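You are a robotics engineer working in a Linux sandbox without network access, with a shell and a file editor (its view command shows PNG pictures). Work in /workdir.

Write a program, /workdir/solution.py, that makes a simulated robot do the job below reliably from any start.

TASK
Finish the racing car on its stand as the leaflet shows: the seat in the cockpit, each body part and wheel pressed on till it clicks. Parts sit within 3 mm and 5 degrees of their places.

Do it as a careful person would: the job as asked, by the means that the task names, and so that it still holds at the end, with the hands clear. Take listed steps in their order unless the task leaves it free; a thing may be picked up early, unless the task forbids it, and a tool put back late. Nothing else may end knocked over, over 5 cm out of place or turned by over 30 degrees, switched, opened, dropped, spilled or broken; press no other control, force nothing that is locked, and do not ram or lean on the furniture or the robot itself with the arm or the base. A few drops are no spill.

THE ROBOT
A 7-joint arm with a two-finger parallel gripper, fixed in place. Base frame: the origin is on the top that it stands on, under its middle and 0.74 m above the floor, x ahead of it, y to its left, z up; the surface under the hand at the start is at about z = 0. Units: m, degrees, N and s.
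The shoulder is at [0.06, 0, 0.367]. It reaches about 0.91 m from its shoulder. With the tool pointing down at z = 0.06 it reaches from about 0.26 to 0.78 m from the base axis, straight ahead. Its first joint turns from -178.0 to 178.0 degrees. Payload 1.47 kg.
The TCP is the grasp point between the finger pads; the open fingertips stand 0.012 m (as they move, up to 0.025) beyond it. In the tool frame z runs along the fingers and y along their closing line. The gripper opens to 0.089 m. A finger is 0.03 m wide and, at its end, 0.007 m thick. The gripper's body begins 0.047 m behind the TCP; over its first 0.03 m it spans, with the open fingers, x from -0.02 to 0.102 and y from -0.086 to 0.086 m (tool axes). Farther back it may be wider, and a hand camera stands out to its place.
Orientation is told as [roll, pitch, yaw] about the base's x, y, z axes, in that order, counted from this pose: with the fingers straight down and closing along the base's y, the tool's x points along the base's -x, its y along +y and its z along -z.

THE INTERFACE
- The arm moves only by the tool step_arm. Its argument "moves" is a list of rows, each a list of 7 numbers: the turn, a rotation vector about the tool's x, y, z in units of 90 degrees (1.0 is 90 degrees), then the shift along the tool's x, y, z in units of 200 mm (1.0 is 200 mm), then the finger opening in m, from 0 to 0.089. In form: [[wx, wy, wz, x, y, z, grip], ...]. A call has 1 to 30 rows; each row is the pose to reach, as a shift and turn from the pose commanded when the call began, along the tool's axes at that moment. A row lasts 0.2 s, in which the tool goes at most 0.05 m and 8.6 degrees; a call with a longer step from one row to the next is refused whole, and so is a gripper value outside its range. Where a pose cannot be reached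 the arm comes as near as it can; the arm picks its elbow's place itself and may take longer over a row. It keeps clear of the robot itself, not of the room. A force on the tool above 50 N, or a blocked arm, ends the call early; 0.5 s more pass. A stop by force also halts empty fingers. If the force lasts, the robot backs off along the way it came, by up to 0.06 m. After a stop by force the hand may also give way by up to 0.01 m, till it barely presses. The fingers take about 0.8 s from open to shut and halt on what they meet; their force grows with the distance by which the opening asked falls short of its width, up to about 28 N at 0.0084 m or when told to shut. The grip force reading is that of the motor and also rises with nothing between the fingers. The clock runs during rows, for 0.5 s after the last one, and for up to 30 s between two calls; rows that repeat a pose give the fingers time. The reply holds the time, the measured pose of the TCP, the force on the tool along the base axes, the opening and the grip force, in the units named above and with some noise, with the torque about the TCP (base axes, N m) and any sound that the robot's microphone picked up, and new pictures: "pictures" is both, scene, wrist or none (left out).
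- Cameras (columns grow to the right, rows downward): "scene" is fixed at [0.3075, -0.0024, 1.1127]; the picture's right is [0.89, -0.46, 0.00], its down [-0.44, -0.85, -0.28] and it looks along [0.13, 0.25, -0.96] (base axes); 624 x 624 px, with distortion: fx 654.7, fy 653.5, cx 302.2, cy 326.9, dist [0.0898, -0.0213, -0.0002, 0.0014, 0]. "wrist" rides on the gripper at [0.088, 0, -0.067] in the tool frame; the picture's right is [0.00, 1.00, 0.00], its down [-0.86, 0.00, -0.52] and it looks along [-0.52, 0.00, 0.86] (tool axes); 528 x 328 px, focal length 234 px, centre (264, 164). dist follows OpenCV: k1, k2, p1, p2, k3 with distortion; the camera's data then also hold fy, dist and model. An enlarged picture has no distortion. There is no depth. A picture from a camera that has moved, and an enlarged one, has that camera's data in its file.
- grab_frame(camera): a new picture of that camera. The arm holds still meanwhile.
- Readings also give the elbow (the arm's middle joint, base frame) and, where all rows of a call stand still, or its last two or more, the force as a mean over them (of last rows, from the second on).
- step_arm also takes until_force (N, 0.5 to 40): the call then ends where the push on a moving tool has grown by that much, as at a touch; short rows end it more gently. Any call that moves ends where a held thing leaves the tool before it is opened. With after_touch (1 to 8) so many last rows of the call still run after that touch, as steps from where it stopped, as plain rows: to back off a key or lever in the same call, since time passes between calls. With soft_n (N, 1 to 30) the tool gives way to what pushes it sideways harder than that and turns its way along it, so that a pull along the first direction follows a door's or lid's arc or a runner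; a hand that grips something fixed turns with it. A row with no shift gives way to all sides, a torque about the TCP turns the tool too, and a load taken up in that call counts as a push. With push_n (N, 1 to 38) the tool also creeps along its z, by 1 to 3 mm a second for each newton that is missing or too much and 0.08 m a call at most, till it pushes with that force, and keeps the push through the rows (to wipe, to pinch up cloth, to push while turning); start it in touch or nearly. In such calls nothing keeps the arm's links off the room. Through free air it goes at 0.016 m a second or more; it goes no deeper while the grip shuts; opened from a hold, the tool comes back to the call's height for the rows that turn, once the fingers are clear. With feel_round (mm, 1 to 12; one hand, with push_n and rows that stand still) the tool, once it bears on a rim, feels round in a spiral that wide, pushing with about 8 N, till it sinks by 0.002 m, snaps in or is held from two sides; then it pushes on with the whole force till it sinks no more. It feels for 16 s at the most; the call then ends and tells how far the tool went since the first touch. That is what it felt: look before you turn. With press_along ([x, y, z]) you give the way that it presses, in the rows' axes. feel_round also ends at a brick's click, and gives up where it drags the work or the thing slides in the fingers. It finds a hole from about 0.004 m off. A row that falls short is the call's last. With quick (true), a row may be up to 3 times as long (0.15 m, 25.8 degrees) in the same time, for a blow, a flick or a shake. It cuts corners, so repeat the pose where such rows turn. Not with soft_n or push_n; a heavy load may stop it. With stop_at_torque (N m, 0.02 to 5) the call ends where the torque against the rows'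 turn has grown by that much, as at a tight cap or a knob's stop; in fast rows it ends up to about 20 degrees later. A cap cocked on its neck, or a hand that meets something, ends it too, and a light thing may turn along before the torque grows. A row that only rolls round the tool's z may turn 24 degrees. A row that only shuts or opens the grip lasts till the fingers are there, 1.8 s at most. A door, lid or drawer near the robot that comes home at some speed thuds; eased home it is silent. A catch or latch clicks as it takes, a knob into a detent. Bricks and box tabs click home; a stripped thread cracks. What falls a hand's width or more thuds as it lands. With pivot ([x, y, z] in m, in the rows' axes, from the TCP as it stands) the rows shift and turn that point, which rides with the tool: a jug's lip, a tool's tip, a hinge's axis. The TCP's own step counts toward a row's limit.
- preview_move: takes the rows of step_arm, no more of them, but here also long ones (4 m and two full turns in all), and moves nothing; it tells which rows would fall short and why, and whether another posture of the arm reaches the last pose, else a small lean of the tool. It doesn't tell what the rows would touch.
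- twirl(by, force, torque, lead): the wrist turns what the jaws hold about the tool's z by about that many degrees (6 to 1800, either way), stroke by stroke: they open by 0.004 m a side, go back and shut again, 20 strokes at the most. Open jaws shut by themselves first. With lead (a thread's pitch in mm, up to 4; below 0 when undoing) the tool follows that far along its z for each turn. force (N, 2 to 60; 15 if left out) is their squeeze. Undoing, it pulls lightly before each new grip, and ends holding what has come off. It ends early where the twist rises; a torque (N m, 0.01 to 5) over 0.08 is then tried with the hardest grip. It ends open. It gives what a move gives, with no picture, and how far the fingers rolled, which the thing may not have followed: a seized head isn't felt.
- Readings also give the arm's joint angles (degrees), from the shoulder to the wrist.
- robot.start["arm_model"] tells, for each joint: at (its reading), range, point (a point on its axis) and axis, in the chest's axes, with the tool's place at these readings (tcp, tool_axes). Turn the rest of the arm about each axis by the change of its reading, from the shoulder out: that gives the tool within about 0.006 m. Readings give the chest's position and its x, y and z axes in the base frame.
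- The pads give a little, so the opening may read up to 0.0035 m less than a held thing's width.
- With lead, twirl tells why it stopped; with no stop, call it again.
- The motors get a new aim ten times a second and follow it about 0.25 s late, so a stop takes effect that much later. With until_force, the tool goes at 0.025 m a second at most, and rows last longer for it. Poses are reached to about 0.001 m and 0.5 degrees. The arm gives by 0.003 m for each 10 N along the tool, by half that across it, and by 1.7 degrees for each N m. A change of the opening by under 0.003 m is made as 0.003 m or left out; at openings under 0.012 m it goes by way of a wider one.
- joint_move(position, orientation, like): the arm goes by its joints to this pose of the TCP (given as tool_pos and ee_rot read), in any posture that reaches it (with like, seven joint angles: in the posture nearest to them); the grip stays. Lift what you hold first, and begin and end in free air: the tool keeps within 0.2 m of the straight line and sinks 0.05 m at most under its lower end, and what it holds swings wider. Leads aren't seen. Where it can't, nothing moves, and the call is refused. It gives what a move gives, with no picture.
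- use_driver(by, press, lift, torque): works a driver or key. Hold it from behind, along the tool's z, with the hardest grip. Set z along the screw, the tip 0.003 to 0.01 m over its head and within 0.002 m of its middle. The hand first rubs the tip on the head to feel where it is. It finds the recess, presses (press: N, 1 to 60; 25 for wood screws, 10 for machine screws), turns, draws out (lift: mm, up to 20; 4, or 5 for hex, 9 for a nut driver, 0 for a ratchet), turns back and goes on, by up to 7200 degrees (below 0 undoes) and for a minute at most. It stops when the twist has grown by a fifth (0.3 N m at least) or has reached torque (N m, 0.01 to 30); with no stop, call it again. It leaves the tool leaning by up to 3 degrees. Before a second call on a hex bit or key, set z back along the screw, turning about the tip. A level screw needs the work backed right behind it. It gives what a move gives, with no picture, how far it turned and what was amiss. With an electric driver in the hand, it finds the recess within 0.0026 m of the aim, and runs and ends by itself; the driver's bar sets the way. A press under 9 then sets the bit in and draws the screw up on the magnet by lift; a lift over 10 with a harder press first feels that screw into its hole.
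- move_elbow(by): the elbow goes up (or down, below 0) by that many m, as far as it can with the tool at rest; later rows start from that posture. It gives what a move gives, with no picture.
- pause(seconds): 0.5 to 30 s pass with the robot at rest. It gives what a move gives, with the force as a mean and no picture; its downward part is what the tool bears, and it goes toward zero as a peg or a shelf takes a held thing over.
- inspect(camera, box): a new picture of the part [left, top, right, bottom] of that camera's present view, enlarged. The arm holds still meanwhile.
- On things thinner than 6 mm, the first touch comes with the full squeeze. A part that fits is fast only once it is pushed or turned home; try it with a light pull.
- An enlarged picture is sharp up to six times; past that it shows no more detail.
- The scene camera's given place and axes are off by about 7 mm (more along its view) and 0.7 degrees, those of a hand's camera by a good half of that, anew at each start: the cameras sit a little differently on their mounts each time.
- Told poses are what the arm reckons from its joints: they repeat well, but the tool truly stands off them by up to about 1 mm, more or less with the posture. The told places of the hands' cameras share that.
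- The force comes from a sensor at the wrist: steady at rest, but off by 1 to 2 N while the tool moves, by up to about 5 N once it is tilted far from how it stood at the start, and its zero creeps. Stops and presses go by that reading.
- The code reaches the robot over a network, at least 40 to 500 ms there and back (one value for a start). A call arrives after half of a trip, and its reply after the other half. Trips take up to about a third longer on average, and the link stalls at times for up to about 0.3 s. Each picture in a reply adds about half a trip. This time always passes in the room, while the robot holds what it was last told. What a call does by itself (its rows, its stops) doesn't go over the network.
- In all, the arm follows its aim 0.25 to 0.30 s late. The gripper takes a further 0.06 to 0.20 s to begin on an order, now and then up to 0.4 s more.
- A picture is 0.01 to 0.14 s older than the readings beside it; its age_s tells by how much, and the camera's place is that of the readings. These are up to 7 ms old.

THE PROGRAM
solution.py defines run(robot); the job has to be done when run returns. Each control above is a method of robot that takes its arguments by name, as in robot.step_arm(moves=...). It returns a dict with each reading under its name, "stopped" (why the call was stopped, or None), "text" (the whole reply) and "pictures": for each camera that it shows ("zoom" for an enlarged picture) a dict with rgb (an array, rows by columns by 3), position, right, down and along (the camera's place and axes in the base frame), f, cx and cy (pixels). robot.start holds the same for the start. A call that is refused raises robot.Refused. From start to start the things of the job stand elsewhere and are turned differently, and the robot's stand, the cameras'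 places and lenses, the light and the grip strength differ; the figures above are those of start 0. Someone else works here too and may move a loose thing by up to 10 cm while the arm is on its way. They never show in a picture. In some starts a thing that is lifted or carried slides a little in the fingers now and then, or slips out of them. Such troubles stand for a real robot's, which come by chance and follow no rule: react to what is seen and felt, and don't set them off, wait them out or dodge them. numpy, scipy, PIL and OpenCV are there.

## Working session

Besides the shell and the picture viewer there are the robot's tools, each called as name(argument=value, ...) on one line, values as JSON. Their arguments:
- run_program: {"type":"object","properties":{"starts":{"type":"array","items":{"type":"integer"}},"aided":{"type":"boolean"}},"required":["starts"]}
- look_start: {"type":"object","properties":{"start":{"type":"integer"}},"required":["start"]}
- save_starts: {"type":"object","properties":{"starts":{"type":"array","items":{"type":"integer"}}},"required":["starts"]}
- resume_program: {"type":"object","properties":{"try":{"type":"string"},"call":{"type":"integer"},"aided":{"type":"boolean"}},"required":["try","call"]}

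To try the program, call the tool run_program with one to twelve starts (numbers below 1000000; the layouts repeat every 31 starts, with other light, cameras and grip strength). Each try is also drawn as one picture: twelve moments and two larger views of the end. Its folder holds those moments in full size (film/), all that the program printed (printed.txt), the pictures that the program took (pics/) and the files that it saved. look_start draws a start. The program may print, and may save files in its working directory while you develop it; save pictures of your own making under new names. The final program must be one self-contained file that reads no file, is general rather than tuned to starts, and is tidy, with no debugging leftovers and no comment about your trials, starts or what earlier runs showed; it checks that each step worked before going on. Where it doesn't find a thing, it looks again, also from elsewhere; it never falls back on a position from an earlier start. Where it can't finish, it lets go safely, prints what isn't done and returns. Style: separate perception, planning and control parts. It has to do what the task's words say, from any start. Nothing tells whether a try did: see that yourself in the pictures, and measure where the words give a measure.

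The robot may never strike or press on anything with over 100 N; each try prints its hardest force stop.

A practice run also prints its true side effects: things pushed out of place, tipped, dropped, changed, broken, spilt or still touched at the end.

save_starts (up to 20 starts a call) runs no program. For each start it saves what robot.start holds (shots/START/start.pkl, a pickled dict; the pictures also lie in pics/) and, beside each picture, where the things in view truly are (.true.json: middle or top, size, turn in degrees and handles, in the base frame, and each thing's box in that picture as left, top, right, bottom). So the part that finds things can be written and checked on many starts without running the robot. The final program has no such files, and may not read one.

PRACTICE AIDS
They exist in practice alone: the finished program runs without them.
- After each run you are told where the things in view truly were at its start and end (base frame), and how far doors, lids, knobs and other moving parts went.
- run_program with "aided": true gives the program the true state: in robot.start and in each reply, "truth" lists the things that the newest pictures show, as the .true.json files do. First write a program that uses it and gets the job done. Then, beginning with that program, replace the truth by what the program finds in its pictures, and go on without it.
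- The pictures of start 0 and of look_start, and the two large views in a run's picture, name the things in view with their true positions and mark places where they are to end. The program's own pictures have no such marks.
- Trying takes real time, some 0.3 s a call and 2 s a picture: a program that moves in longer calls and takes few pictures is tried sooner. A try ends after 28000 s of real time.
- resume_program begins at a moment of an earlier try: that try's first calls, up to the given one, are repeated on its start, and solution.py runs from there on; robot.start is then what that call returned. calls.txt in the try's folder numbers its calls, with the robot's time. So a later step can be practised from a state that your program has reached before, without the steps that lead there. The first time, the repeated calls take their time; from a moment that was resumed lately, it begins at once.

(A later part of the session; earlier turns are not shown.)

View /workdir/v/a.png

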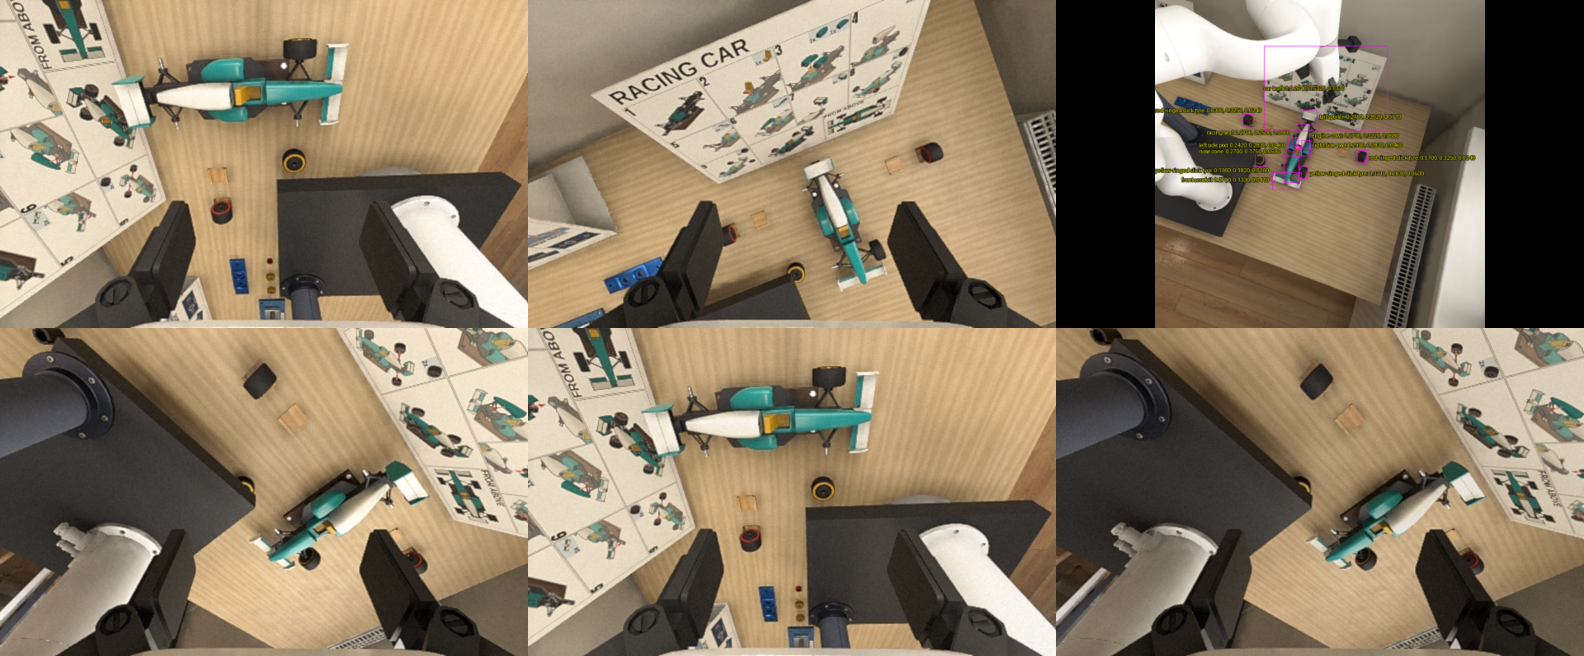

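```bash
cd /workdir; ls; ls dev; wc -l src/*; cat dev/build.sh; diff -r src dev/src_v6c && echo same
```

```text
dev
pics
runs
shots
solution.py
src
start0
v
base.py
build.sh
cal0.py
cal17.npy
cal25.npy
chassis.pkl
cowl.pkl
e1.py
e10.py
e11.py
e2.py
e3.py
e4.py
e5.py
e6.py
e7.py
e8.py
e9.py
e_common.py
exp_head.py
exp_survey.py
fit_chassis.py
fit_more.py
fit_parts.py
fits.py
foil.pkl
hooks.py
layouts.py
lib.py
m2.py
mont.py
nose.pkl
overlay_scene.py
pod.pkl
rtyre.pkl
seat.pkl
seg.sh
solution_v6b.py
spoiler.pkl
src_v1
src_v2
src_v3
src_v4
src_v5a
src_v5b
src_v5c
src_v6a
src_v6b
src_v6c
subst.py
sum.sh
t1.py
t2.py
t_54.py
t_bind.py
t_chassis.py
t_drag.py
t_false.py
t_margin.py
t_mc.py
t_multi.py
t_parts.py
t_plan.py
t_rec.py
t_rec1.py
t_rest.py
t_route.py
t_seat.py
t_seat2.py
t_shares.py
t_tint.py
t_tipped.py
t_white.py
t_why.py
t_why2.py
t_why3.py
t_why4.py
t_why5.py
t_zone.py
tints.py
ytyre.pkl
   187 src/10_geometry.py
   206 src/20_shapes.py
   210 src/30_edges.py
   254 src/40_search.py
   203 src/45_lookout.py
   152 src/50_routes.py
   363 src/55_grips.py
   136 src/60_arm.py
   465 src/70_job.py
  2176 total
#!/bin/bash
cd /workdir; cat src/*.py "$@" > solution.py; python3 -m py_compile solution.py && rm -rf __pycache__
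same
```

```bash
cd /workdir; cat src/55_grips.py
```

```text
# ======================================================================
# Planning: the leaflet's steps, and how to take hold of each part
# ======================================================================

# Where a part belongs on the car; from there, the shifts to where the push begins, away from its neighbours, to
# where the hand looks, and to where it first arrives.
Place = namedtuple("Place", "title part pose entry aside hover arrival")


def place(title, part, position, entry, aside=(0, 0, 0), angle=0):
    position, entry, aside = np.array([position, entry, aside]) * MM
    hover, arrival = (entry + aside + farther * MM * unit(entry) for farther in (5, 20))
    return Place(title, part, shift(position) @ turn(EZ, angle), entry, aside, hover, arrival)


STEPS = [
    place("seat", "seat", (0, -15.6, 38.0), (0, 0, 20.5)),
    place("right side pod", "right pod", (28.8, 17.6, 34.2), (0, 0, 9), aside=(4, 0, 0)),
    place("left side pod", "left pod", (-28.8, 17.6, 34.2), (0, 0, 9), aside=(-4, 0, 0)),
    place("engine cowl", "cowl", (0, 56.8, 50.1), (0, 0, 9), aside=(0, 3, 0)),
    place("front aerofoil", "aerofoil", (0, -131.8, 33.5), (0, 0, 9)),
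    place("nose cone", "nose", (0, -89.7, 50.1), (0, 0, 9), aside=(0, -3, 0)),
    place("tail spoiler", "spoiler", (0, 126.9, 50.2), (0, 0, 9)),
    place("right front wheel", "front wheel", (50.7, FRONT_AXLE, AXLE_HEIGHT), (15, 0, 0)),
    place("left front wheel", "front wheel", (-50.7, FRONT_AXLE, AXLE_HEIGHT), (-15, 0, 0), angle=180),
    place("right rear wheel", "rear wheel", (49.9, REAR_AXLE, AXLE_HEIGHT), (15, 0, 0)),
    place("left rear wheel", "rear wheel", (-49.9, REAR_AXLE, AXLE_HEIGHT), (-15, 0, 0), angle=180),
]
# Fingertips that press on a part without holding it are shut, or else stand this far apart.
PRESSING_GAPS = {"spoiler": 48 * MM}
# The seat goes in tipped, is righted about this point on its leading edge, and then has to sink so far at the least.
SEAT_CORNER, SEAT_TIP, SEAT_SINKS = np.array([9.9, -15.85, 2]) * MM, np.radians([6.0, 10.0, 0.0]), 13.5 * MM

# The fingertips close along the axis, at the point or up to the bite beyond it, and stay over the floor (all in
# mm). Only a firm pinch serves to press the part on; the others fetch it to where a firm one can be had.
Pinch = namedtuple("Pinch", "point axis width bite floor slides firm")


def firm(point, axis, width, bite, floor=1.5, slides=(0,)):
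    return Pinch(point, axis, width, bite, floor, slides, True)


def light(point, axis, width, bite, slides=(0, -9, 9, -14, 14)):
    return Pinch(point, axis, width, bite, 1.5, slides, False)


def from_either_side(point, axis, width, bite):
    return [light(spot, axis, width, bite) for spot in [point] + mirrored([point])]


def pod_pinches(side):
    return [firm((6 * side, 0, 6), EY, 56.8, 4), light((-5 * side, 0, 6), EY, 56.8, 6),
            light((0, -8, 13), EX, 25.4, 9), light((0, -24, 13), EX, 25.4, 9), light((-2 * side, 16, 10), EX, 23, 8),
            light((0, -14, 11.5), EZ, 23, 8)]


DIAMETERS = [turn(EX, spin)[:3, 1] for spin in range(0, 180, 30)]
WHEEL_PINCHES = ([firm((3.5, 0, 0), axis, 41.8, 8, slides=(0, -3, 3, -9, 9)) for axis in DIAMETERS]
                 + [light((-7, 0, 0), axis, 41.8, 10) for axis in DIAMETERS[::2]])
PINCHES = {
    "seat": [firm((0, 10, 29.5), EX, 19.8, 7, floor=22.5, slides=(0, -6, 6)),
             light((0, 9, 24), EX, 19.8, 12), light((0, 5, 10), EX, 19.8, 7),
             light((0, 8.5, 29), EY, 14.5, 6, slides=(0, -3, 3)),
             light((0, 0, 5), EY, 31.7, 6, slides=(0, -9, 9)), light((0, 12, 17.85), EZ, 35.7, 6, slides=(0, -9, 9))],
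    "right pod": pod_pinches(1),
    "left pod": pod_pinches(-1),
    "cowl": [firm((0, -20, 19), EX, 29.3, 10, floor=6), light((0, -40, 20), EX, 29.3, 12),
             light((0, 5, 14), EX, 27.5, 10), light((0, 30, 9), EX, 22.5, 7), light((0, -34, 17.6), EZ, 35.2, 8)],
    "aerofoil": [firm((0, 1.35, 8.5), EY, 22.9, 4, floor=4.5), light((0, 1.35, 9.5), EY, 22.9, 5),
                 *from_either_side((51, 0, 5), EY, 28.6, 3.5), light((0, -5, 6.5), EZ, 13, 3)],
    "nose": [firm((0, 14, 9), EX, 25.2, 7), light((0, 10, 11.5), EX, 25, 9), light((0, 38, 10), EX, 27, 8),
             light((0, -14, 9), EX, 22, 7), light((0, -34, 6), EX, 19, 4), light((0, 28, 8.8), EZ, 17.7, 7)],
    "spoiler": [firm((0, 0, 25), EX, 56.5, 11), light((0, 0, 31), EX, 56.5, 16), light((0, 0, 18), EX, 56.5, 10),
                *from_either_side((27, 0, 30), EY, 26.7, 10), *from_either_side((27, 3, 20.3), EZ, 40.6, 10)],
    "front wheel": WHEEL_PINCHES,
    "rear wheel": WHEEL_PINCHES,
}
TILTS, LEANS, SKEWS = (0, -12, 12, -24, 24, -36, 36, -48, 48), (0, -9, 9, -18, 18, -27, 27), (-20, 20, -40, 40)
PAD_HALF_WIDTH, FINGER_THICKNESS = 16 * MM, 7 * MM
APPROACH, LIFT, CLEAR, RELEASE = 0.085, 0.09, 1.2 * MM, 6 * MM
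DETOUR, NO_GAIN = 12.0, 30.0

# The fingers have to straddle the span. Where they lean or are set askew, the part swivels into line as they shut.
# The key names this very grip; its kinds, a broad and a narrow one, count against it once they have been tried.
Grip = namedtuple("Grip", "cost kinds key tool span width swivel firm")
Pick = namedtuple("Pick", "grip opening draw")
# How a held part is put down: the tool's pose, how the part then lies, and how far (mm) it has to fall for that.
Stance = namedtuple("Stance", "cost tool rest fall")


def inward_at(where, car):
    return car[:3, :3] @ -where.entry / np.linalg.norm(where.entry)


def grips_on(part, skews):
    """Ways to close the fingers on a part as it lies, the best first."""
    grips, wheel, upright = [], is_wheel(part), is_upright(part) and lies_flat(part)
    for (number, pinch), skew in itertools.product(enumerate(PINCHES[part.name]), skews):
        point = carry(part.pose, np.array(pinch.point) * MM)
        axis, width = (turn(EZ, skew) @ part.pose)[:3, :3] @ pinch.axis, pinch.width * MM
        straddle = (width + 2 * PAD_HALF_WIDTH * abs(math.sin(math.radians(skew)))) / math.cos(math.radians(skew))
        if abs(axis[2]) > 0.75 or (pinch.firm and not (upright or wheel)) or (skew and (pinch.firm or straddle > 0.06)):
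            continue
        for side, tilt, lean in itertools.product((1, -1), TILTS, LEANS):
            across = np.cross(EZ, side * axis) / np.linalg.norm(axis[:2])
            frame = pose(np.column_stack([across, side * axis, np.cross(across, side * axis)]), point)
            frame = frame @ turn(EX, lean) @ turn(EY, tilt)
            swivel = shift(point) @ turn_onto(side * part.pose[:3, :3] @ pinch.axis, frame[:3, 1]) @ shift(-point)
            droop = PAD_HALF_WIDTH * abs(frame[2, 0]) + (straddle / 2 + 4 * MM + FINGER_THICKNESS) * abs(frame[2, 1])
            for slide in pinch.slides:
                height = frame[2, 3] + slide * MM * frame[2, 0] - droop - pinch.floor * MM
                bite = min(pinch.bite * MM, height / -frame[2, 2])
                if bite < 0:
                    continue
                cost = ((not pinch.firm) + 0.6 * (tilt / 12) ** 2 + (0.3 if wheel and upright else 2) * (lean / 9) ** 2
                        + 20 * upright * axis[2] ** 2 + (slide / 9) ** 4 + (skew / 20) ** 2
                        + 2 * (1 - bite / (pinch.bite * MM)))
                key = (part.name, *part.middle.round(2), number, side, tilt, lean, slide, skew)
                tool = frame @ shift(slide * MM, 0, bite - fingertip(width))
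                kinds = [(part.name, number, side), (part.name, number, side, tilt, lean)]
                grips.append(Grip(cost, kinds, key, tool, straddle, width, swivel, pinch.firm and (wheel or lean == 0)))
    return sorted(grips, key=lambda grip: grip.cost)


def in_hand(part, tool):
    """The part as a body in the tool's axes."""
    load = part.at(inverse(tool) @ part.pose)
    return spun_towards(load, -EZ) if is_wheel(part) else load


def squared(load):
    """A held part with flat sides, turned so that these lie flush with the pads."""
    side = load.pose[:3, 0]
    return load.at(shift(load.middle) @ turn_onto(side, np.sign(side[1]) * EY) @ shift(-load.middle) @ load.pose)


def retreat_from(tool):
    """The shift that takes the open hand off a part on the table; a leaning hand goes level, lest it tip the part."""
    back = -tool[:3, 2]
    return 0.05 * (back if back[2] > 0.87 else unit(back * [1, 1, 0]))


def awkwardness(part):
    """A cost for getting a part upright: less where a quarter turn about the line between the pads does that."""
    if is_upright(part):
        return 0.0
    hinge, degrees = hinge_between(part.pose[2, :3], EZ)
    return 20.0 if degrees < 110 and any(abs(hinge @ pinch.axis) > 0.9 for pinch in PINCHES[part.name]) else 50.0


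def stances(load, width, spare=0.0):
    """Ways to put a held part down, the best first: flat on a side, or on an edge from which it falls there."""
    (downs, ends, falls, margins), rests = tumbles(load.name), resting(load.name)
    seen = downs @ load.pose[:3, :3].T
    table = (np.concatenate(load.points) @ seen.T).max(0)
    lows = np.array([table - (points @ seen.T).max(0) for points in hand(np.eye(4), width + RELEASE).points])
    leans = np.degrees(np.arccos(seen[:, 2].clip(-1, 1)))
    costs = np.array([awkwardness(rest) for rest in rests])[ends]
    costs += 0.6 * falls + 0.15 * (leans / 12) ** 2 + np.abs(seen[:, 1]) * np.where(falls > 0, 30, 4)
    costs += (falls > 0) * (1 + 12 * np.exp((10 - margins) / 7))
    groups = [np.flatnonzero(high_enough(lows - spare * (leans > 30)) & (ends == end) & (leans < most))
              for end in range(len(rests)) for most in (50, 65, 78, 88)]
    found = []
    for best in {group[costs[group].argmin()] for group in groups if len(group)}:
        rest = rests[ends[best]]
        poised = on_table(rest.at(rest.pose @ turn_onto(downs[best], downs[ends[best]])))
        found.append(Stance(costs[best], poised.pose @ inverse(load.pose), rest, falls[best]))
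    return sorted(found, key=lambda stance: stance.cost)


def touches_on(part):
    """Poses in which the shut fingertips rest on top of a part, those near its middle and upright first."""
    points = carry(part.pose, np.unique([pinch.point for pinch in PINCHES[part.name]], axis=0) * MM)[:, :2]
    points = sorted(points, key=lambda point: math.dist(point, part.middle[:2]))
    slants = [(0, 0)] + [slant for most in (15, 30) for slant in ((0, most), (0, -most), (most, 0), (-most, 0))]
    for (tilt, lean), point, angle in itertools.product(slants, points, range(0, 360, 45)):
        tool = (shift(*point, part.high[2] + 0.012) @ turn(EZ, heading(part.pose) + angle) @ POINTING_DOWN
                @ turn(EX, lean) @ turn(EY, tilt) @ shift(0, 0, -fingertip(0)))
        for _ in range(6):
            tool = shift(0, 0, -hand(tool, 0).gap([part], 0.05)) @ tool
        if over_table(tool, 0):
            yield tool


def draws_into_open(part, things):
    """Level shifts by which a part would get to where it is easier to grip, the best first.

    A tall part tips rather than slides, and has to be drawn far enough to fall over."""
    def ease(body):
        return body.gap(things, 0.03) - 0.3 * max(abs(math.dist(body.middle[:2], SHOULDER[:2]) - 0.45), 0.15)

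    found, least = [], min(part.gap(things, CLEAR), CLEAR) - MM
    for angle in range(0, 360, 20):
        for draw in np.outer(np.arange(0.005, 0.1, 0.005), turn(EZ, angle)[:3, 0]):
            moved = part.at(shift(draw) @ part.pose)
            if moved.gap(things, least) < least:
                break
            found.append((ease(moved) - ease(part) - 0.2 * abs(np.linalg.norm(draw) - 1.6 * part.high[2]), draw))
    found.sort(key=lambda entry: -entry[0])
    return [draw for gain, draw in found[:25] if gain > 0.6 * found[0][0] and np.linalg.norm(draw) > 0.012]


class Planner:
    """Chooses grips and spots that the arm reaches and where nothing is in the way."""

    def __init__(self, start):
        self.joints = Joints(start)
        self.failed, self.tried = set(), Counter()

    def strain(self, *tools):
        """A cost for tool poses that are awkward for the arm; infinite for those out of its reach."""
        cost = 0.0
        for tool in tools:
            angles = self.joints.solve(tool)
            if angles is None:
                return math.inf
            cost = max(cost, (45 - angles[3]) / 10, (angles[3] - 167) / 2, (abs(angles[4]) - 40) / 20,
                       (8 - angles[5]) / 4, (abs(angles[6]) - 125) / 20)
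        return cost

    def mounting_cost(self, load, width, where, car, obstacles):
        """What it costs to bring a part, held so, to its place and to let go there; infinite if that can't be done."""
        home = car.pose @ where.pose @ inverse(load.pose)
        if home[2, 2] > -0.6 or not over_table(home, width + RELEASE):
            return math.inf
        hover, arrival = (shift(car.pose[:3, :3] @ offset) @ home for offset in (where.hover, where.arrival))
        poses = [home, hover] + [shift(0, 0, rise) @ tool for tool in (home, hover) for rise in (0.02, 0.05)]
        gap = room(poses, width + RELEASE, None, [car] + obstacles, 3 * MM)
        if gap < 0.5 * MM:
            return math.inf
        return self.strain(home, arrival, shift(0, 0, LIFT) @ hover) + (3 * MM - gap) / MM

    def onward_cost(self, part, grip, where, car, obstacles):
        """What it costs to go on from a grip: to the car, or else by way of the table."""
        load = in_hand(part, grip.tool)
        cost = self.mounting_cost(load, grip.width, where, car, obstacles) if grip.firm else math.inf
        if cost < DETOUR:
            return cost
        if is_upright(part):
            return DETOUR
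        return DETOUR + min([stance.cost + NO_GAIN * (awkwardness(stance.rest) >= awkwardness(part))
                             for stance in stances(load, grip.width, 2 * MM)], default=math.inf)

    def way_out(self, part, grip, obstacles):
        """The level shift after which the gripped part can go straight up; None if there is none."""
        column = Body(part.name, [Solid(solid.stuff, np.r_[points, points + LIFT * EZ] / MM)
                                  for solid, points in zip(part.solids, part.points)])
        wanted = min(CLEAR, part.gap(obstacles, 3 * CLEAR) - (0.3 if lies_flat(part) else 2) * MM)
        load, ways = part.at(inverse(grip.tool) @ part.pose), [turn(EZ, angle)[:3, 0] for angle in range(0, 360, 20)]

        def goes_up(draw, spare):
            rises = [shift(draw + rise * EZ) @ grip.tool for rise in (0.015, 0.03, 0.05, 0.07, LIFT)]
            return (column.at(shift(draw)).gap(obstacles, spare) >= spare
                    and room(rises, grip.width, None, obstacles, CLEAR) >= CLEAR and self.strain(rises[0]) < math.inf)

        if goes_up(np.zeros(3), wanted):
            return np.zeros(3)
        for length in np.arange(0.005, 0.1, 0.005):
            ways = [way for way in ways if room([shift(way * length + 2 * MM * EZ) @ grip.tool], grip.width, load,
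                                                obstacles, wanted) >= wanted]
            for way in ways:
                if goes_up(way * length, 4 * MM):
                    return way * length + 2 * MM * EZ
        return None

    def clear_rise(self, tool, load, opening, obstacles):
        """How far a gripped part has to go up till it and the hand have room to be carried off."""
        for rise in np.arange(WHEEL_LIFT, LIFT, 0.01):
            if room([shift(0, 0, rise) @ tool], opening, load, obstacles, 0.014) >= 0.014:
                return rise
        return LIFT

    def entry_for(self, part, grip, obstacles):
        """The opening with which the hand gets to a grip and what that costs; None if it doesn't."""
        if room([grip.tool], grip.span, None, obstacles, CLEAR) < CLEAR:
            return None
        poses = [grip.tool @ shift(0, 0, -back) for back in (0, 0.02, 0.04, 0.06, APPROACH)]
        for penalty, spare in ((0, 14 * MM), (0.5, 10 * MM), (1.5, 6.5 * MM)):
            opening = grip.span + spare
            gap = room(poses, opening, None, obstacles, 4 * MM)
            if (gap > CLEAR and over_table(grip.tool, opening)
                    and room(poses[:2], opening, None, [part], 0.5 * MM) >= 0.5 * MM):
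                return opening, penalty + (4 * MM - gap) / MM
        return None

    def best_of(self, grips, part, where, car, obstacles, present=None, detour=math.inf):
        """The cheapest of these ways to take a part for its place, or None. One near the present pose is preferred."""
        best, best_cost, things = None, math.inf, [car] + obstacles
        for grip in grips:
            cost = grip.cost + 1.5 * sum(self.tried[kind] for kind in grip.kinds)
            cost += present is not None and apart(present, grip.tool)[1] > 10
            if cost + (0 if grip.firm else DETOUR) >= best_cost or grip.key in self.failed:
                continue
            entry = self.entry_for(part, grip, things)
            if entry is None:
                continue
            cost += entry[1] + self.strain(grip.tool, grip.tool @ shift(0, 0, -APPROACH))
            gripped = part.at(grip.swivel @ part.pose)
            onward = self.onward_cost(gripped, grip, where, car, obstacles) if cost < best_cost else math.inf
            if cost + onward < best_cost and onward < detour and gripped.gap(things, 0) >= part.gap(things, 0):
                draw = self.way_out(gripped, grip, things)
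                if draw is not None:
                    best, best_cost = Pick(grip, entry[0], draw), cost + onward
        return best

    def pick(self, part, where, car, obstacles, present=None):
        """The best way to take a part for its place, with the fingers askew only if nothing else will do; or None."""
        return (self.best_of(grips_on(part, [0]), part, where, car, obstacles, present)
                or self.best_of(grips_on(part, SKEWS), part, where, car, obstacles, present))

    def leads_on(self, part, where, car, obstacles):
        """Whether a part that lay so could be taken: straight to the car if it is upright, else to a better stance."""
        grips = [grip for grip in grips_on(part, [0]) if grip.firm or not is_upright(part)][:300]
        return self.best_of(grips, part, where, car, obstacles, detour=DETOUR + awkwardness(part)) is not None

    def first_to_take(self, part, where, car, obstacles):
        """The part itself, or else a loose neighbour without which it could be taken."""
        near = [other for other in obstacles if other.name in SHAPES and part.gap([other], 0.05) < 0.05]
        if near and not self.pick(part, where, car, obstacles):
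            for other in sorted(near, key=lambda other: part.gap([other], 0.05)):
                if self.pick(part, where, car, [body for body in obstacles if body is not other]):
                    return other
        return part

    def drags(self, part, things):
        """For a part that can't be gripped: poses of the shut hand on it, each with a shift that draws it out."""
        draws = draws_into_open(part, things)
        for tool in touches_on(part):
            if room([tool @ shift(0, 0, -back) for back in (0, 0.02, 0.04, 0.06)], 0, None, things, 3 * MM) < 3 * MM:
                continue
            for draw in draws:
                poses = line(tool, shift(draw - 0.4 * np.ptp([part.low[2], part.high[2]]) * EZ) @ tool, 0.01)
                if room(poses, 0, None, things, 3 * MM) >= 3 * MM:
                    if self.strain(tool, poses[-1]) < 3:
                        yield tool, draw
                    break

    def moved_to(self, spots, stance, width, things):
        """The stance at each of the spots where there is room for it and the arm gets to it, the easy ones first."""
        angles = 0, 180, 90, -90, 45, -45, 135, -135
        for (spare, ease), spot, angle in itertools.product(((0.04, 1), (0.015, 3)), spots, angles):
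            there, spare = spot @ turn(EZ, angle), spare + 0.04 * (stance.fall > 2)
            tool, rest = there @ stance.tool, stance.rest.at(there @ stance.rest.pose)
            poses = [tool, shift(retreat_from(tool)) @ tool]
            if (rest.gap(things, spare) >= spare and room(poses, width + RELEASE, None, things, 0.01) >= 0.01
                    and self.strain(*poses) < ease):
                yield stance._replace(tool=tool, rest=rest)

    def spare_spots(self, load, width, where, car, obstacles, near):
        """Stances for a held part on free table, each unlike those before; first those that lead on."""
        grid = itertools.product(np.arange(-0.3, 0.31, 0.03), np.arange(-0.3, 0.07, 0.03), [0])
        points = carry(car.pose, list(grid)) * [1, 1, 0]
        points = [point for point in points if math.dist(point[:2], SHOULDER[:2]) > 0.3]
        points.sort(key=lambda point: math.dist(point, near) + 2 * abs(math.dist(point[:2], SHOULDER[:2]) - 0.45))
        spots, offered = [shift(point) @ turn(EZ, heading(car.pose @ where.pose)) for point in points], []
        for choosy, stance in itertools.product((True, False), stances(load, width)[:6]):
            for moved in itertools.islice(self.moved_to(spots, stance, width, [car] + obstacles), 10):
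                if (not any(agree(moved.tool, other, 0.2, 30) for other in offered)
                        and (not choosy or self.leads_on(moved.rest, where, car, obstacles))):
                    offered.append(moved.tool)
                    yield moved
```

```bash
cd /workdir; cat src/70_job.py
```

```text
# ======================================================================
# Control: the job
# ======================================================================

ATTEMPTS = 12
WIDE_VIEW = 0.07
GRAZE, LIGHT_TOUCH, TOUCH, TUG, PRESS_FORCES = 2.2, 3.5, 6.0, 15.0, (26.0, 32.0, 38.0)
# The part in the tool's axes, its width between the fingers, and how often it may still be tried on with this grip.
Held = namedtuple("Held", "load width tries")


class Builder:
    def __init__(self, robot):
        self.arm = Arm(robot)
        self.eyes = Lookout(robot, self.arm)
        self.planner = Planner(robot.start)
        self.held = self.last_spot = None
        self.misses = 0

    # ---- getting about

    def way_to(self, spot):
        arm, eyes = self.arm, self.eyes
        things = eyes.obstacles() + ([eyes.car] if eyes.car else [])
        poses = route(arm.polar(), spot, arm.opening, self.held and self.held.load, things)
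        if poses is None:
            raise NoWay("there is no way there")
        return poses

    def travel(self, goal):
        """Takes the hand over everything to a pose in free air, mending the arm's posture where that is amiss."""
        arm = self.arm
        if self.planner.joints.solve(goal) is None:
            raise NoWay("that is out of reach")
        for mend in (self.straighten_elbow, self.reset_posture, None):
            poses = self.way_to(to_polar(goal))
            if arm.can_follow(poses) and not (mend and arm.wrist_flipped()):
                break
            if mend is None:
                raise NoWay("the arm can't go that way")
            mend()
        if not arm.follow(poses):
            raise Trouble("the arm was stopped on its way")
        self.straighten_elbow()

    def has_drifted(self):
        """Whether the joints stand far from the posture that the planner counts on."""
        angles = self.planner.joints.solve(self.arm.aim)
        return self.arm.wrist_flipped() or (angles is not None and np.abs(angles - self.arm.joints).max() > 20)

    def straighten_elbow(self):
        if self.has_drifted():
            self.arm.raise_elbow()

    def reset_posture(self):
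        """Lifts the hand high and there swings the joints back to the usual posture."""
        arm, (azimuth, _, _, twist, _, _) = self.arm, self.arm.polar()
        if self.has_drifted():
            arm.follow(self.way_to(np.array([azimuth, 0.4, 0.35, twist, 0, 0])))
            usual = from_polar(azimuth, 0.4, 0.35, np.clip(twist % 360, 90, 270))
            if arm.tool[2, 3] > 0.3:
                arm.swing(usual, self.planner.joints.solve(usual))

    def lookout_pose(self, azimuth):
        return from_polar(np.clip(azimuth, -150, 150), 0.44, LOOKOUT_HEIGHT, 180, 0, -27)

    def looking_at(self, point, distance, twist):
        """An upright tool pose from which the camera has the point in the upper middle of its picture."""
        tool = pose(from_polar(bearing(point), 0, 0, twist)[:3, :3])
        return shift(point - carry(tool @ self.eyes.camera, [0, -0.1 * distance, distance])) @ tool

    # ---- getting to know the bench

    def find_car(self):
        eyes, ahead = self.eyes, bearing(self.arm.tool[:3, 3])
        eyes.car = find_chassis(eyes.first)
        if eyes.car:
            ahead = bearing(eyes.car.middle)
        first = self.lookout_pose(ahead)
        self.arm.swing(first, self.planner.joints.solve(first))
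        for offset in (0, 35, -35, -70, 70, 105, -105):
            self.travel(self.lookout_pose(ahead + offset))
            eyes.car = find_chassis(eyes.look())
            if eyes.car:
                return
        raise Trouble("the chassis is nowhere to be seen")

    def get_bearings(self):
        """Finds the car and the leaflet, and calibrates the camera on the chassis."""
        self.find_car()
        eyes, views = self.eyes, []
        for offset in (0, 25, -25, 45):
            self.travel(self.lookout_pose(bearing(eyes.car.middle) + offset))
            views.append(eyes.look())
            if offset == 0:
                whole = eyes.view_of(eyes.car)
            eyes.leaflet = find_leaflet(views, eyes.car)
            if eyes.leaflet and offset:
                break
        if eyes.leaflet is None:
            raise Trouble("the leaflet is nowhere to be seen")
        close, middle = [whole], carry(eyes.car.pose, [0, -0.02, 0.04])
        for twist in (100, 260, 140, 220):
            self.travel(self.looking_at(middle, 0.25, twist))
            close.append(eyes.look())
            if len(close) > 2 and eyes.calibrate(close):
                break
        else:
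            raise Trouble("the chassis doesn't show clearly enough")
        for view in views:
            view.camera = view.told @ eyes.mount
        eyes.leaflet = find_leaflet(views, eyes.car) or eyes.leaflet

    def viewpoints(self, point):
        """Three tool poses from which a spot on the table is seen from different sides."""
        tools = [self.lookout_pose(bearing(point))]
        for twist in (110, 250):
            spot = to_polar(self.looking_at(point * [1, 1, 0], 0.4, twist))
            tools.append(from_polar(spot[0], np.clip(spot[1], 0.3, 0.6), *spot[2:]))
        return tools

    def search(self):
        """Looks over the table, from one spot after another, till no part is missing."""
        eyes, near = self.eyes, self.last_spot
        tools = [] if near is None else list(np.roll(self.viewpoints(near), -self.misses, axis=0))
        tools += [self.lookout_pose(bearing(eyes.car.middle) + offset) for offset in (0, 35, -35, 65, -65)]
        for across, along in itertools.product((0, -0.25, 0.25), (-0.15, 0.02)):
            tools += self.viewpoints(carry(eyes.car.pose, [across, along, 0]))[1:]
        for tool in tools:
            if not eyes.missing():
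                return
            with contextlib.suppress(Trouble):
                self.travel(tool)
                self.arm.set_grip(FULL_OPENING)
                eyes.take_stock(eyes.look(), near)
        eyes.may_be_tipped.update(eyes.missing())

    # ---- taking a part

    def part_for(self, where):
        """The loose part for a place; of two wheels, the one on that side of the car."""
        parts = [body for body in self.eyes.loose if body.name == where.part]
        outward = (self.eyes.car.pose @ where.pose)[:3, 0]
        return max(parts, key=lambda body: body.middle @ outward, default=None)

    def plan_pick(self, part, present=None):
        eyes = self.eyes
        pick = self.planner.pick(part, eyes.place_of(part), eyes.car, eyes.obstacles(but=part), present)
        if pick is None:
            eyes.loose.remove(part)
            self.planner.failed.clear()
            self.last_spot, self.misses = part.middle, self.misses + 1
            self.draw_out(part)
            raise Trouble("no grip is to be had")
        return pick

    def draw_out(self, part):
        """Sets the shut fingertips on a part that lies hemmed in, and draws it over the table into the open."""
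        arm, eyes = self.arm, self.eyes
        for tool, draw in itertools.islice(self.planner.drags(part, [eyes.car] + eyes.obstacles()), 5):
            with contextlib.suppress(NoWay):
                self.travel(shift(0, 0, 0.1) @ tool)
                break
        else:
            return
        eyes.may_be_tipped.add(part.name)
        arm.set_grip(0.0)
        before = tool @ shift(0, 0, -0.06)
        if arm.go(before, 0.05, until_force=TOUCH) and arm.go(shift(0, 0, 6 * MM) @ tool, 0.025, until_force=TOUCH):
            if arm.push(-EZ, GRAZE, 0.012):
                arm.wipe(draw, TOUCH)
        arm.go(arm.aim @ shift(0, 0, -0.06), 0.05)

    def approach(self, part):
        """Brings the open hand over a part and looks again, till a grip is planned from right above it."""
        arm, eyes = self.arm, self.eyes
        pick = self.plan_pick(part)
        for _ in range(5):
            above = pick.grip.tool @ shift(0, 0, -APPROACH)
            roomy = room([above], WIDE_VIEW, None, [eyes.car] + eyes.obstacles(), 0.012) >= 0.012
            try:
                arm.set_grip(max(pick.opening, WIDE_VIEW * roomy))
                self.travel(above)
            except Trouble:
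                self.planner.failed.add(pick.grip.key)
                raise
            self.last_spot = part.middle
            seen = eyes.refine(part)
            eyes.take_stock(eyes.look(), self.last_spot, but=seen)
            part = seen or self.part_for(eyes.place_of(part))
            if part is None:
                self.planner.tried.update(pick.grip.kinds)
                raise Trouble("it has been moved")
            former, pick = pick, self.plan_pick(part, pick.grip.tool)
            if agree(arm.aim, pick.grip.tool @ shift(0, 0, -APPROACH), 0.015, 15):
                if arm.can_follow(line(arm.aim, pick.grip.tool)):
                    return part, pick
                self.planner.failed.add(pick.grip.key)
                pick = self.plan_pick(part)
            elif former.grip.key != pick.grip.key:
                self.planner.failed.add(former.grip.key)
        raise Trouble("there is no good approach")

    def close_on(self, part, pick):
        """Goes down round a part, shuts the fingers and looks how it sits in them."""
        arm, eyes, grip = self.arm, self.eyes, pick.grip
        above = grip.tool @ shift(0, 0, -APPROACH)
        self.planner.tried.update(grip.kinds)
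        arm.grip = pick.opening
        arm.follow(line(arm.aim, above) + [above] * 2 + line(above, grip.tool @ shift(0, 0, -0.04), 0.02))
        seen = eyes.refine(part)
        if seen is None or seen.off(part) > 5.5 * MM:
            arm.go(above)
            raise Trouble("it has been moved")
        arm.go_by((seen.middle - part.middle) * [0.7, 0.7, 0] + 0.02 * grip.tool[:3, 2], 0.05, until_force=TOUCH)
        aslant = 0.0 if grip.firm else min(0.4 * apart(np.eye(4), grip.swivel)[1], 5) * MM
        if arm.go(arm.aim @ shift(0, 0, 0.02), 0.025, until_force=TOUCH) and arm.squeeze(grip.width, aslant):
            eyes.loose.remove(seen)
            gripped = seen.at(grip.swivel @ seen.pose)
            load = in_hand(gripped, arm.tool)
            self.held = Held(eyes.load_taken(load) or load, grip.width, 2 * grip.firm)
            return
        self.planner.failed.add(grip.key)
        eyes.may_be_tipped.add(part.name)
        arm.set_grip(max(pick.opening, arm.opening + RELEASE))
        arm.go(above)
        raise Trouble("the fingers missed it")

    def take(self, where):
        """Picks up the part for a place, or else the one that is in its way, and lifts it clear."""
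        arm, eyes = self.arm, self.eyes
        if where.part in eyes.missing():
            self.search()
        part = self.part_for(where)
        if part is None:
            self.misses += 2
            raise Trouble("it is nowhere to be seen")
        part, pick = self.approach(self.planner.first_to_take(part, where, eyes.car, eyes.obstacles(but=part)))
        self.close_on(part, pick)
        if pick.draw.any():
            arm.go_by(pick.draw * EZ, 0.02)
            if not arm.go_by(pick.draw * [1, 1, 0], 0.025, until_force=TOUCH):
                self.back_out(part, pick)
        rise = self.planner.clear_rise(arm.aim, self.held.load, arm.opening, [eyes.car] + eyes.obstacles())
        lifted = shift(rise * EZ) @ arm.aim
        if not any(arm.go(lifted, 0.025, until_force=TOUCH) for _ in range(2)):
            self.back_out(part, pick)

    def back_out(self, part, pick):
        """Returns a part that has caught on something to where it lay, for another grip."""
        arm, tool = self.arm, pick.grip.tool
        arm.go(shift(0, 0, tool[2, 3] + MM - arm.aim[2, 3]) @ arm.aim, 0.02, until_force=TOUCH)
        arm.go(tool, 0.02, until_force=TOUCH)
        self.let_go(-APPROACH * tool[:3, 2])
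        self.planner.failed.add(pick.grip.key)
        self.eyes.loose.append(part)
        raise Trouble("it doesn't come up freely")

    def check_load(self):
        """Looks how the part sits in the fingers now, and returns that view."""
        arm, eyes, load = self.arm, self.eyes, self.held.load
        view = eyes.view_of(load.at(arm.tool @ load.pose))
        seen = eyes.load_in(view, load)
        self.held = self.held._replace(load=seen or load)
        if seen is None or not agree(seen.pose, load.pose, 5 * MM, 4):
            self.held = self.held._replace(tries=0)
            raise Trouble("it has shifted in the fingers")
        return view

    # ---- putting a part down

    def let_go(self, *retreats):
        self.arm.set_grip(self.held.width + RELEASE)
        self.held, self.last_spot = None, self.arm.tool[:3, 3]
        for retreat in retreats:
            self.arm.go_by(retreat, 0.04)

    def lower(self):
        """Lowers the held part till it touches, and leaves it there; returns the tool's pose at the touch."""
        arm = self.arm
        for _ in range(10):
            if arm.push(-EZ, LIGHT_TOUCH):
                break
        touch = arm.aim
        arm.go_by(MM * EZ, 0.02)
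        self.let_go(retreat_from(touch))
        return touch

    def set_down(self):
        """Puts the held part on the table, as nearly upright as the hand allows, where it can be gripped anew."""
        arm, eyes, (load, width, _) = self.arm, self.eyes, self.held
        where = eyes.place_of(load)
        for stance in self.planner.spare_spots(load, width, where, eyes.car, eyes.obstacles(), arm.tool[:3, 3]):
            with contextlib.suppress(NoWay):
                self.travel(shift(0, 0, 0.015) @ stance.tool)
                break
        else:
            raise Trouble("there is no room to put it down")
        if not agree(self.lower(), stance.tool, 4 * MM, 5) or stance.fall:
            eyes.may_be_tipped.add(load.name)
        else:
            eyes.loose.append(stance.rest)

    # ---- mounting a part

    def holding_at(self, where, car, offset):
        return car @ shift(offset) @ where.pose @ inverse(self.held.load.pose)

    def line_up(self, where):
        """Brings the held part before its place; returns the car's pose as seen from there."""
        arm, eyes = self.arm, self.eyes
        self.travel(self.holding_at(where, eyes.car.pose, where.arrival))
        self.check_load()
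        load, width, _ = self.held
        if self.planner.mounting_cost(load, width, where, eyes.car, eyes.obstacles()) >= DETOUR:
            raise Trouble("it has turned in the fingers")
        if not arm.go(self.holding_at(where, eyes.car.pose, where.hover), 0.025, until_force=TOUCH):
            arm.go_by(-0.02 * inward_at(where, eyes.car.pose))
            raise Trouble("something is in the way")
        view = self.check_load()
        return eyes.car_seen_in(view, load.at(arm.tool @ self.held.load.pose)).pose

    def slip_on(self, where, car):
        """Slides the held part into its place as far as a light push takes it, feeling for the way if need be."""
        arm, inward, clicks = self.arm, inward_at(where, car), self.arm.clicks
        entry, home = self.holding_at(where, car, where.entry), self.holding_at(where, car, np.zeros(3))
        before, well_on = shift(-4 * MM * inward) @ entry, min(0.36 * np.linalg.norm(where.entry), 5 * MM)
        arm.follow(line(arm.aim, before, 2 * MM) + line(before, entry, 2 * MM))
        for width in (0, 2, 4):
            if width:
                arm.feel(inward, width)
            arm.push(inward, TOUCH)
            if arm.clicks > clicks or (home - arm.tool)[:3, 3] @ inward < well_on:
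                return
        arm.go_by(-0.02 * inward, 0.02)
        raise Trouble("it doesn't go on")

    def seat_in(self, where, car):
        """Dips a front corner of the seat into the cockpit, feels for the walls, rights the seat and lowers it."""
        arm, (across, along, up) = self.arm, car[:3, :3].T
        corner = squared(self.held.load).pose @ shift(SEAT_CORNER)
        home = car @ where.pose @ shift(SEAT_CORNER)

        def holding(spot, tip):
            return pose(home[:3, :3] @ rotation(tip * SEAT_TIP), spot) @ inverse(corner)

        arm.go(holding(home[:3, 3] + where.entry[2] * up + 3.5 * MM * (along - across), 1.0), 0.02)
        arm.push(-up, GRAZE, 0.01)
        dipped = (arm.tool @ corner)[:3, 3] @ up
        arm.go_by(MM * up)
        if all(arm.push(way, GRAZE, 0.01) for way in (across, -along) * 2):
            spot, play = (arm.tool @ corner)[:3, 3], 0.4 * MM * (along - across)
            arm.follow([holding(spot + (1 - tip) * play, tip) for tip in np.linspace(1, 0, 9)], until_force=TOUCH)
            for force in (LIGHT_TOUCH, TOUCH):
                arm.push(-up, force, 0.02)
                if dipped - (arm.tool @ corner)[:3, 3] @ up > SEAT_SINKS:
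                    return
        arm.go_by(0.025 * up, 0.02)
        raise Trouble("it doesn't go in")

    def press(self, inward, clicks):
        """Presses harder and harder till there have been more clicks than these; tells whether there have."""
        for force in PRESS_FORCES:
            if self.arm.clicks == clicks:
                self.arm.push(inward, force)
        return self.arm.clicks > clicks

    def press_bare(self, where, home, inward, clicks):
        """Presses with the fingertips on a part that is in its place but has not clicked; tells whether it does."""
        arm, before = self.arm, shift(-0.04 * inward) @ home
        arm.set_grip(PRESSING_GAPS.get(where.part, 0.0))
        arm.follow(line(arm.aim, shift(0, 0, 0.05) @ before) + line(shift(0, 0, 0.05) @ before, before, 0.01))
        if not arm.push(inward, TOUCH):
            arm.push(inward, TOUCH)
        clicked = self.press(inward, clicks)
        arm.go_by(-0.015 * inward, 0.05)
        arm.go(shift(0, 0, 0.07) @ home)
        arm.set_grip(FULL_OPENING)
        return clicked

    def mount(self, where):
        """Puts the held part in its place, presses it on, lets go and looks whether it is there."""
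        arm, eyes = self.arm, self.eyes
        self.held = self.held._replace(tries=self.held.tries - 1)
        car, clicks = self.line_up(where), arm.clicks
        needs_click = where.part != "seat"
        (self.slip_on if needs_click else self.seat_in)(where, car)
        inward, home = inward_at(where, car), self.holding_at(where, car, np.zeros(3))
        clicked = needs_click and self.press(inward, clicks)
        if not clicked and is_wheel(self.held.load) and arm.go_by(-0.02 * inward, 0.02, until_force=TUG):
            raise Trouble("it doesn't click, and comes off again")
        self.let_go(car[:3, :3] @ where.aside / 2 + 3 * MM * EZ, 0.067 * EZ)
        arm.set_grip(FULL_OPENING)
        body, in_place = eyes.part_on_car(where)
        if needs_click and not clicked and body is not None:
            clicked = self.press_bare(where, home, inward, clicks)
            body, in_place = eyes.part_on_car(where)
        if clicked or (in_place and not needs_click):
            eyes.note_mounted(where)
            return
        eyes.may_be_tipped.add(where.part)
        eyes.loose += [body] if body is not None else []
        raise Trouble("it isn't home")

    # ---- the whole job

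    def note_if_dropped(self):
        """Tries the grip, and gives the held part up as fallen if the fingers find nothing."""
        arm = self.arm
        with contextlib.suppress(Trouble):
            arm.squeeze(self.held.width)
        if arm.opening < arm.grip + 4 * MM:
            self.eyes.may_be_tipped.add(self.held.load.name)
            self.held, self.last_spot = None, arm.tool[:3, 3]

    def finish(self, where):
        """Does one step of the leaflet; tells whether it is done."""
        eyes, self.misses = self.eyes, 0
        self.planner.tried.clear()
        for _ in range(ATTEMPTS):
            if self.misses > 4:
                break
            try:
                if self.held is None:
                    self.take(where)
                load, width, tries = self.held
                if (load.name == where.part and tries > 0
                        and self.planner.mounting_cost(load, width, where, eyes.car, eyes.obstacles()) < DETOUR):
                    self.mount(where)
                    return True
                self.set_down()
            except Trouble as trouble:
                print(f"{where.title}: {trouble}")
                if self.held is not None:
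                    self.note_if_dropped()
        return False

    def stand_clear(self):
        """Puts down what the hand still holds, and lifts the hand away from everything."""
        arm = self.arm
        for free_hand in (self.set_down, self.lower):
            if self.held is not None:
                with contextlib.suppress(Trouble):
                    free_hand()
        azimuth, radius, height, twist, _, _ = arm.polar()
        with contextlib.suppress(Trouble):
            self.travel(from_polar(azimuth, np.clip(radius, 0.32, 0.42), max(height, 0.28), np.clip(twist, 30, 330)))


def run(robot):
    builder = Builder(robot)
    try:
        builder.get_bearings()
        builder.search()
        builder.eyes.note_cradles()
        for where in STEPS:
            if not builder.finish(where):
                break
    except Exception as trouble:
        print(f"Stopped: {trouble}")
    builder.stand_clear()
    left = [where.title for where in builder.eyes.to_do]
    print("Not done: " + ", ".join(left) if left else "Done: the car is finished")
```

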